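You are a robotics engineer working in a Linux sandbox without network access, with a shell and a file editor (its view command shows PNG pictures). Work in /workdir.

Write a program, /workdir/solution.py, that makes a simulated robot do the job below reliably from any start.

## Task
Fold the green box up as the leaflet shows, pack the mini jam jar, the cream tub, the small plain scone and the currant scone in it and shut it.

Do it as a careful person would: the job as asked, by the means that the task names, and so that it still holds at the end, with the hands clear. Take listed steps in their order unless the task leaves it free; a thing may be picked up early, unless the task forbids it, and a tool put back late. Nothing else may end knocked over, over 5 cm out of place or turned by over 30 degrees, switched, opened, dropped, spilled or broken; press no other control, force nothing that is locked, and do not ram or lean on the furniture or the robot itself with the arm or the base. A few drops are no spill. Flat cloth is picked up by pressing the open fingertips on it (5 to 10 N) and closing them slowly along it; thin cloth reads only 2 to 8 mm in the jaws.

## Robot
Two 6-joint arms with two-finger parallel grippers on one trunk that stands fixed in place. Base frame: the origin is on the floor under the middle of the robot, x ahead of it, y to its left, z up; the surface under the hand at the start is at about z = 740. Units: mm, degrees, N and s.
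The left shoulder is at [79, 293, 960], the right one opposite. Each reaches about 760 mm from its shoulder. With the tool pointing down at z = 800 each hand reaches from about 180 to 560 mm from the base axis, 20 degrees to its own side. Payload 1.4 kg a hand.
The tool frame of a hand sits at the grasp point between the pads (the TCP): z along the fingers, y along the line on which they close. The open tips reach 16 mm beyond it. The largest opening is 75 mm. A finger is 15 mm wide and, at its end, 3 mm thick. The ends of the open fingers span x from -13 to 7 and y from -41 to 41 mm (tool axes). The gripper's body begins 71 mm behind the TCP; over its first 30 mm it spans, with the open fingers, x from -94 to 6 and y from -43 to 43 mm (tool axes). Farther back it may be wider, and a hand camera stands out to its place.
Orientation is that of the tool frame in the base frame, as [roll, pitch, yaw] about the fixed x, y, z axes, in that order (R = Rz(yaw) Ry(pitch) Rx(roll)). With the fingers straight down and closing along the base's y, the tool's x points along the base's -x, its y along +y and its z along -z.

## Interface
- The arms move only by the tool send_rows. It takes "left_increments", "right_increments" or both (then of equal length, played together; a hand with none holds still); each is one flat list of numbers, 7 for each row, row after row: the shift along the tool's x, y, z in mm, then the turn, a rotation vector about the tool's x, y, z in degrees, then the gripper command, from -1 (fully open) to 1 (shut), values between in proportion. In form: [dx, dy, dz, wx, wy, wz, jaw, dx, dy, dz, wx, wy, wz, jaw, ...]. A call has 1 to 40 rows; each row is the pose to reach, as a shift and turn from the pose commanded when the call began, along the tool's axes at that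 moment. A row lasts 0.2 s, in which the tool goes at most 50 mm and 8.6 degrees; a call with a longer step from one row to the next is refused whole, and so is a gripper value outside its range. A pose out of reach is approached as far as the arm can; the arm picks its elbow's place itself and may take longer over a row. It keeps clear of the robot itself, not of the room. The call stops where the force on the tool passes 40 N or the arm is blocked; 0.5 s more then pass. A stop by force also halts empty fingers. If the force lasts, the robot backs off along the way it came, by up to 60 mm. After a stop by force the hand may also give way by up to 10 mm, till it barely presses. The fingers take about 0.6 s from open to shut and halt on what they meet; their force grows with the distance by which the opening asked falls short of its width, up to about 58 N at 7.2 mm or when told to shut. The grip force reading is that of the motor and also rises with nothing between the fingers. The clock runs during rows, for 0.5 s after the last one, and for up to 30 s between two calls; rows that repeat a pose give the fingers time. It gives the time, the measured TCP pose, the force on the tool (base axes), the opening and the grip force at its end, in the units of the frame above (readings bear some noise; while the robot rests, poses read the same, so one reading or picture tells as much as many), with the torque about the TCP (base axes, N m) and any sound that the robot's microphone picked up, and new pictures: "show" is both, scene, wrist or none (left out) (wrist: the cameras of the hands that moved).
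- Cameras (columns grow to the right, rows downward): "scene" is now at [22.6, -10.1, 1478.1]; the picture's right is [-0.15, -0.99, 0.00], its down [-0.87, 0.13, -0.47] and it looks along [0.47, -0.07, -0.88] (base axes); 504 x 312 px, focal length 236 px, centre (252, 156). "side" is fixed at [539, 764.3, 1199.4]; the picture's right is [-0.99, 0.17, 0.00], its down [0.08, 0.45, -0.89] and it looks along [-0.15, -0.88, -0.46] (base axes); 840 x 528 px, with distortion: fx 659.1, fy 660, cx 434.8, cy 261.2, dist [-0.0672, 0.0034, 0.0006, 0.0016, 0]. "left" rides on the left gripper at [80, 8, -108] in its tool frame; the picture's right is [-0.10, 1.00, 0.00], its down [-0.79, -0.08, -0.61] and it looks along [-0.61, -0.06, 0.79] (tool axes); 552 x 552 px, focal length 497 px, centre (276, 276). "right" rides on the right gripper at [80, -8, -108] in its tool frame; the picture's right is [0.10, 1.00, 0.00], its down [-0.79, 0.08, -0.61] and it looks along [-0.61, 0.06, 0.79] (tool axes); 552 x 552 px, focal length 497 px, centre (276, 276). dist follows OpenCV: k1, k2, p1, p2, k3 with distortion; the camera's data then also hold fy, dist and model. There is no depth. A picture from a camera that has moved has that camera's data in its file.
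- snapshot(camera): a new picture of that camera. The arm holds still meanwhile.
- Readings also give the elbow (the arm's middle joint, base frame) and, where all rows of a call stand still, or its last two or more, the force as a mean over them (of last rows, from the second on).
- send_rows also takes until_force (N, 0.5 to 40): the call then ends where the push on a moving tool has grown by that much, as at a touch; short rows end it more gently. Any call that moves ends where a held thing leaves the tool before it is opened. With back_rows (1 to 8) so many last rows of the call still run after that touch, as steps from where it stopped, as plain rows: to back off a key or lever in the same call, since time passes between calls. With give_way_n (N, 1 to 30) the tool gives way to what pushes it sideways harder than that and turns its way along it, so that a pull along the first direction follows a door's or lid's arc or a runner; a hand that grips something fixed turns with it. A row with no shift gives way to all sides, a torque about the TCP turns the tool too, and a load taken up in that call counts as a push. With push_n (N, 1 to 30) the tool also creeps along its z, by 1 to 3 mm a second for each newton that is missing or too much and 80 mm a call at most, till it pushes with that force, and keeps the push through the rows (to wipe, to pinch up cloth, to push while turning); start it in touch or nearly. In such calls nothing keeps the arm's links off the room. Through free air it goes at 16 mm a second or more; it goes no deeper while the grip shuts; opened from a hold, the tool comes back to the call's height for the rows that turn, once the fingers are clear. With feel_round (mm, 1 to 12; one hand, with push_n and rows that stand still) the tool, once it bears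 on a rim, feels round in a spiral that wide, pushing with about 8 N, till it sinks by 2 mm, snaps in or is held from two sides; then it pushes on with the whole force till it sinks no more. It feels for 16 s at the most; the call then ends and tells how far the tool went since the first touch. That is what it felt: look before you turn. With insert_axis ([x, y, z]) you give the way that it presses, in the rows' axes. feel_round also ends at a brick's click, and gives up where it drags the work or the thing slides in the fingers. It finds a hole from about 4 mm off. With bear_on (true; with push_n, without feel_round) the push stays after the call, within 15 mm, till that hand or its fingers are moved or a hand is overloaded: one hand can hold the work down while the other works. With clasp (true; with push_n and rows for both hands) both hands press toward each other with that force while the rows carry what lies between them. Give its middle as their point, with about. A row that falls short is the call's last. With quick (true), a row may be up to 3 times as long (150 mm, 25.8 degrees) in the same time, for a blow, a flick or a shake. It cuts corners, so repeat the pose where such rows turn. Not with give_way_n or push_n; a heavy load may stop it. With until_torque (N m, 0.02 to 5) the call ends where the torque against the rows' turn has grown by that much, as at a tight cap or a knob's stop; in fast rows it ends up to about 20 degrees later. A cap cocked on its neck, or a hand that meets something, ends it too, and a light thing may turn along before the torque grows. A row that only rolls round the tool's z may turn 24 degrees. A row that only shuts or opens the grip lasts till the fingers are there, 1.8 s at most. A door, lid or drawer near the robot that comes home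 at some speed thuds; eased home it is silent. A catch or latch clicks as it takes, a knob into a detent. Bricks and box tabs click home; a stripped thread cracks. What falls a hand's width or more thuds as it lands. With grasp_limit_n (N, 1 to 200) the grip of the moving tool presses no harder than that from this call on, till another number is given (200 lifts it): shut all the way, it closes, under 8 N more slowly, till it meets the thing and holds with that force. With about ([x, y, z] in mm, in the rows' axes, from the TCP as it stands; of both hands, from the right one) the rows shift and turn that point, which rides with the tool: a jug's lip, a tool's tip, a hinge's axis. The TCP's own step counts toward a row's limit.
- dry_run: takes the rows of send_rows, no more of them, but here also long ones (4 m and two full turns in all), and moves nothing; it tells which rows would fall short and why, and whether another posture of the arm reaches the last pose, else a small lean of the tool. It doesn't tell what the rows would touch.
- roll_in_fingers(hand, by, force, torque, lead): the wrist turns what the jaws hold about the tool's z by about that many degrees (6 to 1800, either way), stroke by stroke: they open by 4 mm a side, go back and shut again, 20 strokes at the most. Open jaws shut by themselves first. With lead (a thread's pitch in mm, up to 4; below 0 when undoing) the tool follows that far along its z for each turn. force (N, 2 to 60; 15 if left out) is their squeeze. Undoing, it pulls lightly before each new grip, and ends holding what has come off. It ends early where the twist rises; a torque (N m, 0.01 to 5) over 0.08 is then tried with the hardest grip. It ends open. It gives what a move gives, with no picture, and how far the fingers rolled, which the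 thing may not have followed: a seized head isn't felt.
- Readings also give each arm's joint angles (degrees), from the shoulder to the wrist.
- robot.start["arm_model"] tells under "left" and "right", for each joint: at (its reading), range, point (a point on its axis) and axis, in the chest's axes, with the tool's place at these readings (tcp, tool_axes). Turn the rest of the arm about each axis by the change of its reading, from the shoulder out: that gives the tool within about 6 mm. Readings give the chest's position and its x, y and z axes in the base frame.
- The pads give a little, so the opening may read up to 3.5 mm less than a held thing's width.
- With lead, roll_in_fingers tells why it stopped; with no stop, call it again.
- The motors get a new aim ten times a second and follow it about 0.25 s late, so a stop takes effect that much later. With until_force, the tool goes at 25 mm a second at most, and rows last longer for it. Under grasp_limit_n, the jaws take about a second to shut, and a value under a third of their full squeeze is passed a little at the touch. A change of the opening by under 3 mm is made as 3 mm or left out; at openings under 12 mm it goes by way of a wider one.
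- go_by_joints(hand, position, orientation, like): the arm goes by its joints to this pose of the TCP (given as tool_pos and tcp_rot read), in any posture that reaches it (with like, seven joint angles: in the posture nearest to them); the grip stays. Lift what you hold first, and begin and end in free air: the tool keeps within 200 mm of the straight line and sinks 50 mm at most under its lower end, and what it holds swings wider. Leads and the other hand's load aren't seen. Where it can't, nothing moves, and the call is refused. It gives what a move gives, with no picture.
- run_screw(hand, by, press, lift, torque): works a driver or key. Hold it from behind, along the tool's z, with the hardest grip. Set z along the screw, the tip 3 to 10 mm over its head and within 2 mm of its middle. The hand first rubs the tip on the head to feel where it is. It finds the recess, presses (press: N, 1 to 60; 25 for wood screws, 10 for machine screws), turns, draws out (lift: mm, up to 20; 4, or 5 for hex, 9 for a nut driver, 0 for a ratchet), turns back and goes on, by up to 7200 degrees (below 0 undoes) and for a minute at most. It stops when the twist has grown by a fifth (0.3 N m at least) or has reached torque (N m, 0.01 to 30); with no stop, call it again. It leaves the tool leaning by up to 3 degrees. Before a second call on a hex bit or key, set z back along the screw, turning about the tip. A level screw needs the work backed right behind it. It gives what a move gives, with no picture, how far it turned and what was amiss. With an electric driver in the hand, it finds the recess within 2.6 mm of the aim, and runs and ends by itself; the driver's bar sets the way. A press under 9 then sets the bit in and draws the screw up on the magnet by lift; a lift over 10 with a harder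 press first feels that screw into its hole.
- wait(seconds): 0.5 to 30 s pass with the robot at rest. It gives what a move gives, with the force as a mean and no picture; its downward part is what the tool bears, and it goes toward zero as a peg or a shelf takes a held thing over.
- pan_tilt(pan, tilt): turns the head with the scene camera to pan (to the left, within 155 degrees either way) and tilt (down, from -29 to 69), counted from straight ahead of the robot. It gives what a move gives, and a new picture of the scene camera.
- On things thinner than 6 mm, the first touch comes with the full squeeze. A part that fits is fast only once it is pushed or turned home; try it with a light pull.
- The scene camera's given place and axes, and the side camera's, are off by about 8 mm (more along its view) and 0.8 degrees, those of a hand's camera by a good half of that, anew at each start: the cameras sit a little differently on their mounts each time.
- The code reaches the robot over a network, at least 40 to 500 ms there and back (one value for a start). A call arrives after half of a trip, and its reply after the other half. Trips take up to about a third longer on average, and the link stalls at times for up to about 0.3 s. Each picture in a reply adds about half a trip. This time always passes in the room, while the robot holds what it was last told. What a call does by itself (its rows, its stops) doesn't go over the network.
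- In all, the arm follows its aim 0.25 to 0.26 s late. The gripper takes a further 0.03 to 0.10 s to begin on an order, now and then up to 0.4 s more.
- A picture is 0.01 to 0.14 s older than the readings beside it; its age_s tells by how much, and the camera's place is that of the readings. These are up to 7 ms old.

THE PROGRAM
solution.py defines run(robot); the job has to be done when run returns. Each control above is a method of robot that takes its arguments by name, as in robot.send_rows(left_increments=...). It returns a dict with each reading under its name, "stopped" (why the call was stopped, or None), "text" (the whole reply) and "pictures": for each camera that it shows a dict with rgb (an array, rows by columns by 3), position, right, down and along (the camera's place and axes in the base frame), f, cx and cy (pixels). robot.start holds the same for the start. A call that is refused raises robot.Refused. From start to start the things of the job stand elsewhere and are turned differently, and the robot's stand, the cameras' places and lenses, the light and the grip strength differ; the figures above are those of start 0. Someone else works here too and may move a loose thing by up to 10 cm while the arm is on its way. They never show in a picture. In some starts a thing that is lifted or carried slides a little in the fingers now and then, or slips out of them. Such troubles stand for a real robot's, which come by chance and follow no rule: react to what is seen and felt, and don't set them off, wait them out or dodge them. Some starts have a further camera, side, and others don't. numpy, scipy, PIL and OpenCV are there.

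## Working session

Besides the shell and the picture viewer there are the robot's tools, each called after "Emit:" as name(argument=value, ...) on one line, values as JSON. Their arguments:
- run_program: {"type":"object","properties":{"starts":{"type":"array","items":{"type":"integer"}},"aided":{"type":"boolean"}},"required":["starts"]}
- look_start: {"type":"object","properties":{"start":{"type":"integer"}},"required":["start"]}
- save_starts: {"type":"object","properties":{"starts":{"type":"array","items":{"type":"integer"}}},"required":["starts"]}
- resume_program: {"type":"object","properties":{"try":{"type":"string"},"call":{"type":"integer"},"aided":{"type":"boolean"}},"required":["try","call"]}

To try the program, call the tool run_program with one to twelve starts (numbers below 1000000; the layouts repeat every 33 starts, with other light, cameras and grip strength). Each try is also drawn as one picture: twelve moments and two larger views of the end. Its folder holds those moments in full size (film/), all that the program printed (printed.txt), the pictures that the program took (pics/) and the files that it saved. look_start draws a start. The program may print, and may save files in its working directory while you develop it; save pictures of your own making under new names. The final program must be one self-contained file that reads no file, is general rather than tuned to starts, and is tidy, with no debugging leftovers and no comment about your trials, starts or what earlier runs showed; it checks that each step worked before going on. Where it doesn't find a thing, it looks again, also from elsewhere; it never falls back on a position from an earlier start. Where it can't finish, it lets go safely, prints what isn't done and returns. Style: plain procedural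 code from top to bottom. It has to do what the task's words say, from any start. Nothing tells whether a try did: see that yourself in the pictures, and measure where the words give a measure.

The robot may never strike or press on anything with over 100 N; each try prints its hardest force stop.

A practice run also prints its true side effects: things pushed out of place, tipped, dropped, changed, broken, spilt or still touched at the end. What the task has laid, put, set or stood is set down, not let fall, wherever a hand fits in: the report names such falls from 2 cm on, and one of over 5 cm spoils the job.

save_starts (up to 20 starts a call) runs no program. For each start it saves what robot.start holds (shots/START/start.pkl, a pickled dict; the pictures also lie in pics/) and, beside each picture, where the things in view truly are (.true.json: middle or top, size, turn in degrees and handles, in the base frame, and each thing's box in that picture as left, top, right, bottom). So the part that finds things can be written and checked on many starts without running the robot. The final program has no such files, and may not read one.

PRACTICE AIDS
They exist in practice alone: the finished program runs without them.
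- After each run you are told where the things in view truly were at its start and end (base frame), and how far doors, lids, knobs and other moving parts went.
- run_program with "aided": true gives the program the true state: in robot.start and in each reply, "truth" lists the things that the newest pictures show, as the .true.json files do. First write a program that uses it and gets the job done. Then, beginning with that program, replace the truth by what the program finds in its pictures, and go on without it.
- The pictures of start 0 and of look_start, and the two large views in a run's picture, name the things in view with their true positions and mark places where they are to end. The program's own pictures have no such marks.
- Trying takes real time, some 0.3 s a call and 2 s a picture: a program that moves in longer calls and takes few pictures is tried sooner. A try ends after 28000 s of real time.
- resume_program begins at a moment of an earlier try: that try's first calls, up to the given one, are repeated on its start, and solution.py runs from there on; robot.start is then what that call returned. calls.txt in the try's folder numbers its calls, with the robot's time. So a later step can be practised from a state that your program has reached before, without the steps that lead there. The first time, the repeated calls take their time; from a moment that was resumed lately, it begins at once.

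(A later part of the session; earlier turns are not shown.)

View /workdir/view/a.png

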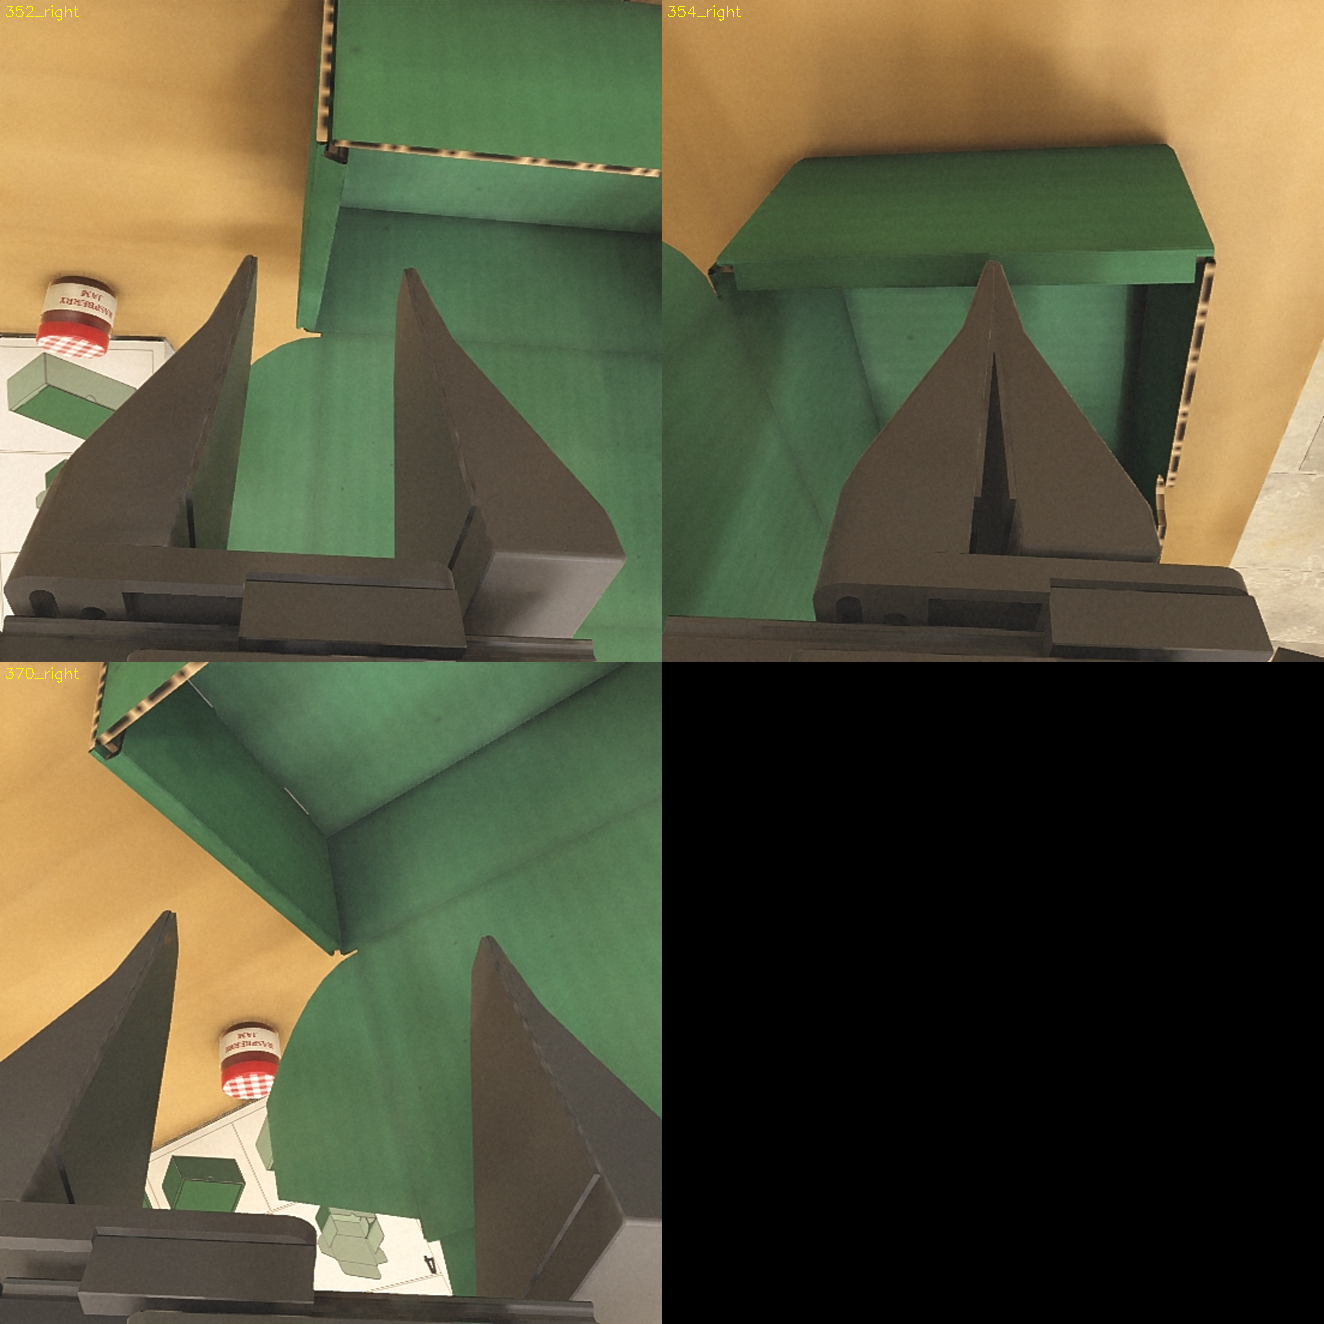

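```bash
cd /workdir; ls; ls src exp dev tools; wc -l src/*.py exp/lib.py
```

```text
dev
exp
pics
runs
shots
solution.py
src
start0
tools
view
dev:
__pycache__
body.py
core.py
devtools.py
fake.py
half.txt
kin.py
lib0.py
lib1.py
vis0.py

exp:
e1.py
e2.py
e3.py
e4.py
e5.py
e6.py
e7.py
lib.py

src:
a_base.py
b_model.py
c_move.py
d_see.py

tools:
build.py
cal.py
cal2.py
cal3.py
fitall.py
geo.py
kp.py
last.sh
lg.sh
mont.py
outl.py
t.py
top.py
x.sh
   53 src/a_base.py
  212 src/b_model.py
  199 src/c_move.py
  239 src/d_see.py
  118 exp/lib.py
  821 total
```

```bash
cd /workdir; cat src/a_base.py src/b_model.py
```

```text
"""Fold the flat mailer box, pack the four cream-tea things in it and shut it.

Lengths are in mm and angles in degrees. The work is done in the table frame: x to the robot's
right, y ahead of it, z up from the table top. The box frame has its origin in the middle of the
box's floor, x toward its right side wall and y toward its lid.
"""
from types import SimpleNamespace

import cv2
import numpy as np
from scipy import ndimage
from scipy.spatial.transform import Rotation

HANDS = ("left", "right")
SIDE = {"left": -1, "right": 1}
OTHER = {"left": "right", "right": "left"}
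TABLE_AXES = np.array([[0.0, -1, 0], [1, 0, 0], [0, 0, 1]])
TABLE_ORIGIN = np.array([0.0, 0, 740])
X, Y, Z = np.eye(3)

S = SimpleNamespace()


class Failed(Exception):
    """A step could not be done."""


def turn(vector):
    """Rotation matrix of a rotation vector."""
    return cv2.Rodrigues(np.radians(np.array(vector, float)))[0]


def turn_vector(matrix):
    return Rotation.from_matrix(matrix).as_rotvec(degrees=True)


def turned(point, angle):
    """A point of the plane, turned about the origin."""
    return np.asarray(point, float) @ turn(Z * angle)[:2, :2].T


def sin(angle):
    return np.sin(np.radians(angle))


def cos(angle):
    return np.cos(np.radians(angle))


def wrap(angle):
    return (angle + 180) % 360 - 180


# ---------------------------------------------------------------- the blank

CARD = 3.0
WALL_Y, WALL_HIGH, LID_Y, TUCK_Y = 61.5, 65.8, 127.3, 247.5
EAR_X, SIDE_X, TOP_X, INNER_X, EDGE_X, WING_X = 99.6, 103.3, 169.3, 176.0, 237.9, 91.3


def mirrored(outline, x=-1, y=1):
    return [(x * a, y * b) for a, b in reversed(outline)]


def whole(half, x=-1, y=1):
    return half + mirrored(half, x, y)


def make_panels():
    """Name -> parent, a point and the axis of its crease, and its outline on the flat blank."""
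    ear = [(EAR_X, 64.2), (151, 64.2), (155.4, 68), (155.4, 110), (128, 123.3), (EAR_X, 125)]
    wing = [(WING_X, 129.5), (105, 133), (117, 140.3), (132, 156), (147.4, 181), (147.4, 221),
            (WING_X, 240)]
    tuck = [(87, TUCK_Y), (87, 288), (84, 297.5), (77, 304.5), (67, 307.8)]
    front = [(0, -117), (7, -119), (10.5, -127), (EAR_X, -127), (EAR_X, -WALL_Y)]
    panels = {
        "floor": (None, (0, WALL_Y), -X, whole([(SIDE_X, -WALL_Y), (SIDE_X, WALL_Y)])),
        "front": ("floor", (0, -WALL_Y), -X, front + mirrored(front[1:])),
        "back": ("floor", (0, WALL_Y), X, whole([(EAR_X, WALL_Y), (EAR_X, LID_Y)])),
        "lid": ("back", (0, LID_Y), X, whole([(WING_X, LID_Y), (WING_X, TUCK_Y)])),
        "tuck": ("lid", (0, TUCK_Y), X, whole(tuck)),
    }
    for hand, s in SIDE.items():
        for name, parent, x, outline in (
                ("outer", "floor", SIDE_X, whole([(SIDE_X, -62.5), (TOP_X, -62.5)], 1, -1)),
                ("top", hand + " outer", TOP_X, whole([(TOP_X, -59), (INNER_X, -58.7)], 1, -1)),
                ("inner", hand + " top", INNER_X, whole([(INNER_X, -58.7), (EDGE_X, -55.8)], 1, -1)),
                ("front ear", "front", EAR_X, mirrored(ear, 1, -1)),
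                ("back ear", "back", EAR_X, ear),
                ("wing", "lid", WING_X, wing)):
            panels[f"{hand} {name}"] = (parent, (s * x, 0), -s * Y,
                                        outline if s > 0 else mirrored(outline))
    return panels


PANELS = make_panels()
NAMES = list(PANELS)
SLOTS = [[(x, y), (x, y + 25.5), (x + 5.5, y + 25.5), (x + 5.5, y)]
         for x in (-98.5, 93) for y in (-45, 19.5)]


def make_blank_map():
    """Picture of the flat blank, 2 pixels a mm, that holds each panel's number plus one."""
    image = np.zeros((1300, 1300), np.uint8)
    shapes = [(k + 1, PANELS[name][3]) for k, name in enumerate(NAMES)] + [(0, s) for s in SLOTS]
    for value, outline in shapes:
        cv2.fillPoly(image, [np.int32((np.array(outline) + 325) * 16)], value, shift=3)
    return image


BLANK_MAP = make_blank_map()


def panel_at(points):
    """Number of the panel at each point of the flat blank, -1 where there is none."""
    cell = np.clip(np.round((points[..., :2] + 325) * 2), 0, 1299).astype(int)
    return BLANK_MAP[cell[..., 1], cell[..., 0]].astype(int) - 1


def make_edges():
    """Points along all panels' edges: panel, place, outward normal, and whether the edge is cut."""
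    shapes = [(k, PANELS[name][3]) for k, name in enumerate(NAMES)] + [(0, s) for s in SLOTS]
    rows = []
    for k, outline in shapes:
        corners = np.array(outline, float)
        for a, b in zip(corners, np.roll(corners, -1, 0)):
            length = np.linalg.norm(b - a)
            count = int(length / 4.5)
            normal = np.array([b[1] - a[1], a[0] - b[0]]) / length
            rows += [(k, *(a + (b - a) * (i + 0.5) / count), 0, *normal, 0) for i in range(count)]
    rows = np.array(rows)
    rows = rows[(abs(rows[:, 1]) < EDGE_X - 0.5) | (abs(abs(rows[:, 2]) - 32) > 12)]
    cut = panel_at(rows[:, 1:4] + rows[:, 4:7]) < 0
    return rows[:, 0].astype(int), rows[:, 1:4], rows[:, 4:7], cut


EDGE_PANEL, EDGE_POINT, EDGE_NORMAL, EDGE_CUT = make_edges()

# The estimate is one vector: each arm's errors, the head camera's, the box's place, its creases.
# The floor's "crease" is its tilt against the table: the blank can rock back on its lid.
ARM = {"left": 0, "right": 32}
HEAD = slice(64, 70)
BOX = slice(70, 73)
CREASE = {name: 73 + k for k, name in enumerate(NAMES)}
SIZE = 73 + len(NAMES)


def panel_frames(x):
    """Rotation and shift that take each panel's middle plane from the flat blank to the table."""
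    frames = {None: (turn(Z * x[BOX][2]), np.array([*x[BOX][:2], CARD / 2]))}
    for name in NAMES:
        parent, point, axis, _ = PANELS[name]
        point = np.array([*point, 0.0])
        rotation, shift = frames[parent]
        fold = turn(axis * x[CREASE[name]])
        frames[name] = (rotation @ fold, shift + rotation @ (point - fold @ point))
    return np.array([frames[name][0] for name in NAMES]), np.array([frames[name][1] for name in NAMES])


def carries(name, child):
    """Whether folding the crease of one panel moves the other."""
    return child is not None and (name == child or carries(name, PANELS[child][0]))


CARRIED = {name: np.array([carries(name, child) for child in NAMES]) for name in CREASE}


def crease(name):
    return S.x[CREASE[name]]


def expect(index, value=None, spread=0.0, afresh=False):
    """Tell the estimate that some of its entries may have changed."""
    index = np.atleast_1d(np.arange(SIZE)[index])
    if afresh:
        S.cov[index] = 0
        S.cov[:, index] = 0
    if value is not None:
        S.x[index] = value
    S.cov[index, index] += np.square(spread)


def expect_crease(name, angle, spread):
    expect(CREASE[name], angle, spread, afresh=True)


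# ---------------------------------------------------------------- the arms

JOINTS = [0, 1, 3, 4, 5, 6]
STIFFNESS = np.array([80, 80, 80, 10, 10, 10]) * 1000.0
FRICTION_LAG = np.array([0.27, 0.7, 0.57, 0.42, 0.47, 0.42])
SERVO_BIAS = np.array([0, 0, -0.2, 0.05, 0, 0])
BACKLASH = np.array([0.17, 0.05, 0.03, 0.07, 0.04, 0.06])
# Spread of an arm's errors: joint zeros, the six links, the stand's tilt, the camera's mount.
ARM_SPREAD = np.r_[0.8, 0.8, 0.8, 2.2, 1.8, 3, [6] * 3, [2] * 15, 0.4, 0.4, 3.5, 2, 5, [0.3] * 3]
FINGERS_DOWN = np.array([[0.0, -1, 0], [-1, 0, 0], [0, 0, -1]])


def read_pose(hand):
    place = TABLE_AXES @ (np.array(S.reply[hand + "_tool_pos"]) - TABLE_ORIGIN)
    axes = Rotation.from_euler("xyz", S.reply[hand + "_tcp_rot"], degrees=True).as_matrix()
    return place, TABLE_AXES @ axes


def make_arm(hand):
    model = S.reply["arm_model"][hand]
    chest = np.array(S.reply["chest position"]) - TABLE_ORIGIN
    axes = np.array(model["axis"])[JOINTS] @ TABLE_AXES.T
    points = (np.r_[np.array(model["point"])[JOINTS], [model["tcp"]]] + chest) @ TABLE_AXES.T
    return SimpleNamespace(
        zero=np.array(model["at"])[JOINTS], limits=np.array(model["range"])[JOINTS],
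        axes=axes / np.linalg.norm(axes, axis=1)[:, None], links=np.diff(points, axis=0, prepend=0),
        tool=Rotation.from_matrix(TABLE_AXES @ np.array(model["tool_axes"]).T).as_matrix(),
        way=np.zeros(6), mount=None, mounted=False)


def chain(hand, joints, errors=np.zeros(32)):
    """The tool's place and axes at these joint angles, and each joint's point, axis and frame."""
    arm = S.arm[hand]
    frame, place = turn([*errors[24:26], 0]), arm.links[0] + errors[6:9]
    points, axes, frames = [], [], []
    for i in range(6):
        points.append(place)
        axes.append(frame @ arm.axes[i])
        frame = frame @ turn(arm.axes[i] * (joints[i] + errors[i] - arm.zero[i]))
        frames.append(frame)
        place = place + frame @ (arm.links[i + 1] + (errors[9 + 3 * i:12 + 3 * i] if i < 5 else 0))
    return place, frame @ arm.tool, np.array(points), np.array(axes), frames


def arm_errors(hand, x=None):
    return (S.x if x is None else x)[ARM[hand]:ARM[hand] + 32]


def joint_margin(hand, joints):
    limits = S.arm[hand].limits
    return min((joints - limits[:, 0]).min(), (limits[:, 1] - joints).min())


def solve_joints(hand, place, axes, joints, errors=np.zeros(32)):
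    """Joint angles for a tool pose, and how far the nearest one is from its limit."""
    for _ in range(40):
        got_place, got_axes, points, joint_axes, _ = chain(hand, joints, errors)
        miss = np.r_[place - got_place, 3.5 * turn_vector(axes @ got_axes.T)]
        if abs(miss).max() < 0.1:
            return joints, joint_margin(hand, joints)
        slope = np.r_[np.radians(np.cross(joint_axes, got_place - points)).T, 3.5 * joint_axes.T]
        step = np.linalg.solve(slope.T @ slope + 0.005 * np.eye(6), slope.T @ miss)
        joints = joints + step * min(1, 20 / abs(step).max())
    return joints, -99.0


def read_joints(hand):
    rough = np.array(S.reply[hand + "_joint angles"])[JOINTS]
    return solve_joints(hand, *read_pose(hand), rough)[0]


def link_angles(hand):
    return read_joints(hand) - BACKLASH * S.arm[hand].way


def true_pose(hand):
    return chain(hand, link_angles(hand), arm_errors(hand))[:2]
```

```bash
cd /workdir; cat src/c_move.py
```

```text
# ---------------------------------------------------------------- moving

def pose(x, y, z, yaw=0, lean=(0, 0), gap=0, finger=0, push=(0, 0, 0), bear=0):
    """A hand's pose. At yaw 0 its camera is toward the robot and its jaws close along x; lean tips
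    its body toward x and y. The place is that of the middle between the fingertips, or with finger
    1 or -1 that of the inner edge of the fingertip that is on the right or left at yaw 0.
    push is the force in N with which that point is to bear on what it meets there, or with bear the
    point that lies so far up the fingers."""
    return np.array([x, y, z, yaw, *lean, gap, finger, *push, bear], float)


def pose_of(point, axes, gap=0, finger=0, push=(0, 0, 0), bear=0):
    """The pose with the tool's axes as given."""
    up = -axes[:, 2]
    lean = up[:2] * np.degrees(np.arccos(min(up[2], 1))) / max(np.linalg.norm(up[:2]), 1e-9)
    level = turn([lean[1], -lean[0], 0]) @ axes
    yaw = np.degrees(np.arctan2(level[0, 0], -level[1, 0]))
    return pose(*point, yaw, lean, gap, finger, push, bear)


def changed(p, shift=(0, 0, 0), z=None, gap=None, push=(0, 0, 0)):
    p = p.copy()
    p[:3] += shift
    p[8:11] = push
    p[2], p[6] = p[2] if z is None else z, p[6] if gap is None else gap
    return p


def on_box(p):
    """A pose given in the box frame, in the table frame."""
    x, y, yaw = S.x[BOX]
    return np.r_[turned(p[:2], yaw) + (x, y), p[2], p[3] + yaw, turned(p[4:6], yaw), p[6:8],
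                 turned(p[8:10], yaw), p[10:]]


def to_box(point):
    return np.r_[turned(point[:2] - S.x[BOX][:2], -S.x[BOX][2]), point[2:3]]


def tip_offset(p):
    return np.array([2, -p[7] * p[6] / 2, 16])


def tool_pose(p):
    axes = turn([-p[5], p[4], 0]) @ turn(Z * p[3]) @ FINGERS_DOWN
    return p[:3] - axes @ tip_offset(p), axes


def tip(hand):
    """Where the point of the hand that its last pose named has truly got to."""
    place, axes = true_pose(hand)
    return place + axes @ tip_offset(S.arm[hand].goal)


def joints_for(hand, p, near=None):
    if near is None:
        out = p[:2] - S.arm[hand].links[0][:2]
        heading = -SIDE[hand] * np.degrees(np.arctan2(out[0], out[1]))
        near = np.array([heading, 30, 90, 60, 90, 0.0])
        near[5] = heading - SIDE[hand] * p[3]
    return solve_joints(hand, *tool_pose(p), near, arm_errors(hand))


def reaches(hand, *poses, margin=4):
    return all(joints_for(hand, p)[1] > margin for p in poses)


def call(name, **arguments):
    reply = getattr(S.robot, name)(**arguments)
    S.calls += 1  #DEV
    note_truth(reply)  #DEV
    if "left_tool_pos" in reply:
        S.reply = reply
    return reply


def jump(hand, p):
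    """Go by the joints through free air. This also fixes the pose that later rows start from."""
    arm = S.arm[hand]
    joints, margin = joints_for(hand, p)
    if margin < 1:
        raise Failed(f"the {hand} hand does not reach {p[:3].round()}")
    place, axes = chain(hand, joints)[:2]
    angles = Rotation.from_matrix(TABLE_AXES.T @ axes).as_euler("xyz", degrees=True)
    call("go_by_joints", hand=hand, position=(TABLE_AXES.T @ place + TABLE_ORIGIN).tolist(),
         orientation=angles.tolist(), like=np.insert(joints, 2, 0).tolist())
    arm.way = np.sign(joints - arm.joints)
    arm.command, arm.joints, arm.goal = (place, axes), joints, changed(p, gap=arm.goal[6])


def plan_rows(hand, poses, step, spin):
    """Rows along straight lines through the poses, led so as to make up for the joints' friction."""
    arm = S.arm[hand]
    here, joints, way, rows = arm.goal, arm.joints, arm.way, []
    for there in poses:
        (a, a_axes), (b, b_axes) = tool_pose(here), tool_pose(there)
        swing = np.linalg.norm(turn_vector(b_axes @ a_axes.T))
        length = np.linalg.norm(b - a) + 2.5 * np.linalg.norm(there[8:11] - here[8:11])
        count = int(max(length / step, max(swing, abs(there[3] - here[3])) / spin)) + 1
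        for k in range(1, count + 1):
            p = here + (there - here) * k / count
            solved, margin = joints_for(hand, p, joints)
            points, axes = chain(hand, solved, arm_errors(hand))[2:4]
            levers = p[:3] - p[11] * tool_pose(p)[1][:, 2] - points
            solved = solved + np.degrees(np.cross(axes, levers) @ p[8:11] / STIFFNESS)
            if min(margin, joint_margin(hand, solved)) < 1.5:
                raise Failed(f"the {hand} hand does not reach {p[:3].round()}")
            way, joints = np.clip(way + (solved - joints) / 0.1, -1, 1), solved
            command = chain(hand, joints + SERVO_BIAS + (FRICTION_LAG + BACKLASH) * way)[:2]
            last = rows[-1][0] if rows else arm.command
            shift, swing = command[0] - last[0], turn_vector(command[1] @ last[1].T)
            parts = int(max(np.linalg.norm(shift) / 49, np.linalg.norm(swing) / 8.5)) + 1
            rows += [((last[0] + shift * i / parts, turn(swing * i / parts) @ last[1]), p, joints, way)
                     for i in range(1, parts + 1)]
        here = there
    return rows


def move_both(paths, step=30, spin=6, **options):
    """Play a path for each named hand. Returns False where the robot ended the call early."""
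    plans = {hand: plan_rows(hand, poses, step, spin) for hand, poses in paths.items()}
    total = max(map(len, plans.values()))
    for first in range(0, total, 40):
        arguments, last = {}, min(first + 40, total)
        for hand, rows in plans.items():
            arm, numbers = S.arm[hand], []
            place, axes = arm.command
            for k in range(first, last):
                arm.command, arm.goal, arm.joints, arm.way = rows[min(k, len(rows) - 1)]
                numbers += [*(arm.command[0] - place) @ axes, *turn_vector(axes.T @ arm.command[1]),
                            np.clip(1 - arm.goal[6] / 37.5, -1, 1)]
            arguments[hand + "_increments"] = [float(n) for n in numbers]
        reply = call("send_rows", **arguments, **options)
        if reply["stopped"] or "short" in reply["text"]:
            log("STOP", reply["stopped"], [l for l in reply["text"].split("\n") if "short" in l])  #DEV
            for hand in plans:
                take_stock(hand)
            return False
    note_move(plans)  #DEV
    return True


def move(hand, *poses, **options):
    return move_both({hand: poses}, **options)


def give(hand, way):
    """How many mm the point of the hand yields along a direction for each newton."""
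    points, axes = chain(hand, S.arm[hand].joints)[2:4]
    return np.sum((np.cross(axes, here(hand)[:3] - points) @ way) ** 2 / STIFFNESS)


def sweep(hand, pose_at, start, end, rise=0.06, most=16, stride=13):
    """Push a panel round from one angle to another. The arm is soft, so it is told both the place
    and the push, which grows by the rise for each degree and by what the hand still lags.
    Returns the angle reached and the push."""
    angle, force = start, 0.0
    for _ in range(int((end - start) / stride) + 6):
        goal = min(angle + stride, end)
        p, way = pose_at(goal), (pose_at(goal + 0.5) - pose_at(goal - 0.5))[:3]
        pace = np.linalg.norm(way)
        way, force = way / pace, min(force + rise * (goal - angle), most)
        if not move(hand, changed(p, push=p[8:11] + way * force), step=14):
            break
        lag = (p[:3] - tip(hand)) @ way
        log("sweep", round(goal), "lag", round(lag, 1), "force", round(force, 1), to_box(tip(hand)))  #DEV
        angle, force = goal - lag / pace, np.clip(force + lag / give(hand, way), 0, most)
        if angle > end - 3:
            break
    return angle, force


def take_stock(hand):
    """Take the pose that the arm reads for the one it was last told."""
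    arm = S.arm[hand]
    place, axes = true_pose(hand)
    arm.goal = pose_of(place + axes @ tip_offset(arm.goal), axes, *arm.goal[6:8])
    arm.command, arm.joints = read_pose(hand), read_joints(hand)


def here(hand):
    return S.arm[hand].goal.copy()


def set_up(robot):
    S.robot, S.reply = robot, robot.start
    S.calls = 0  #DEV
    S.x = np.zeros(SIZE)
    S.cov = np.diag(np.r_[ARM_SPREAD, ARM_SPREAD, [8] * 3, [0.8] * 3, np.zeros(SIZE - 70)] ** 2)
    S.arm = {hand: make_arm(hand) for hand in HANDS}
    S.things = {}
    for hand, arm in S.arm.items():
        arm.goal = pose(0, 0, 0, gap=75)
        take_stock(hand)
        place, axes = read_pose(hand)
        eye, view = given_camera(S.reply["pictures"][hand])
        arm.mount = ((eye - place) @ axes, axes.T @ view)
```

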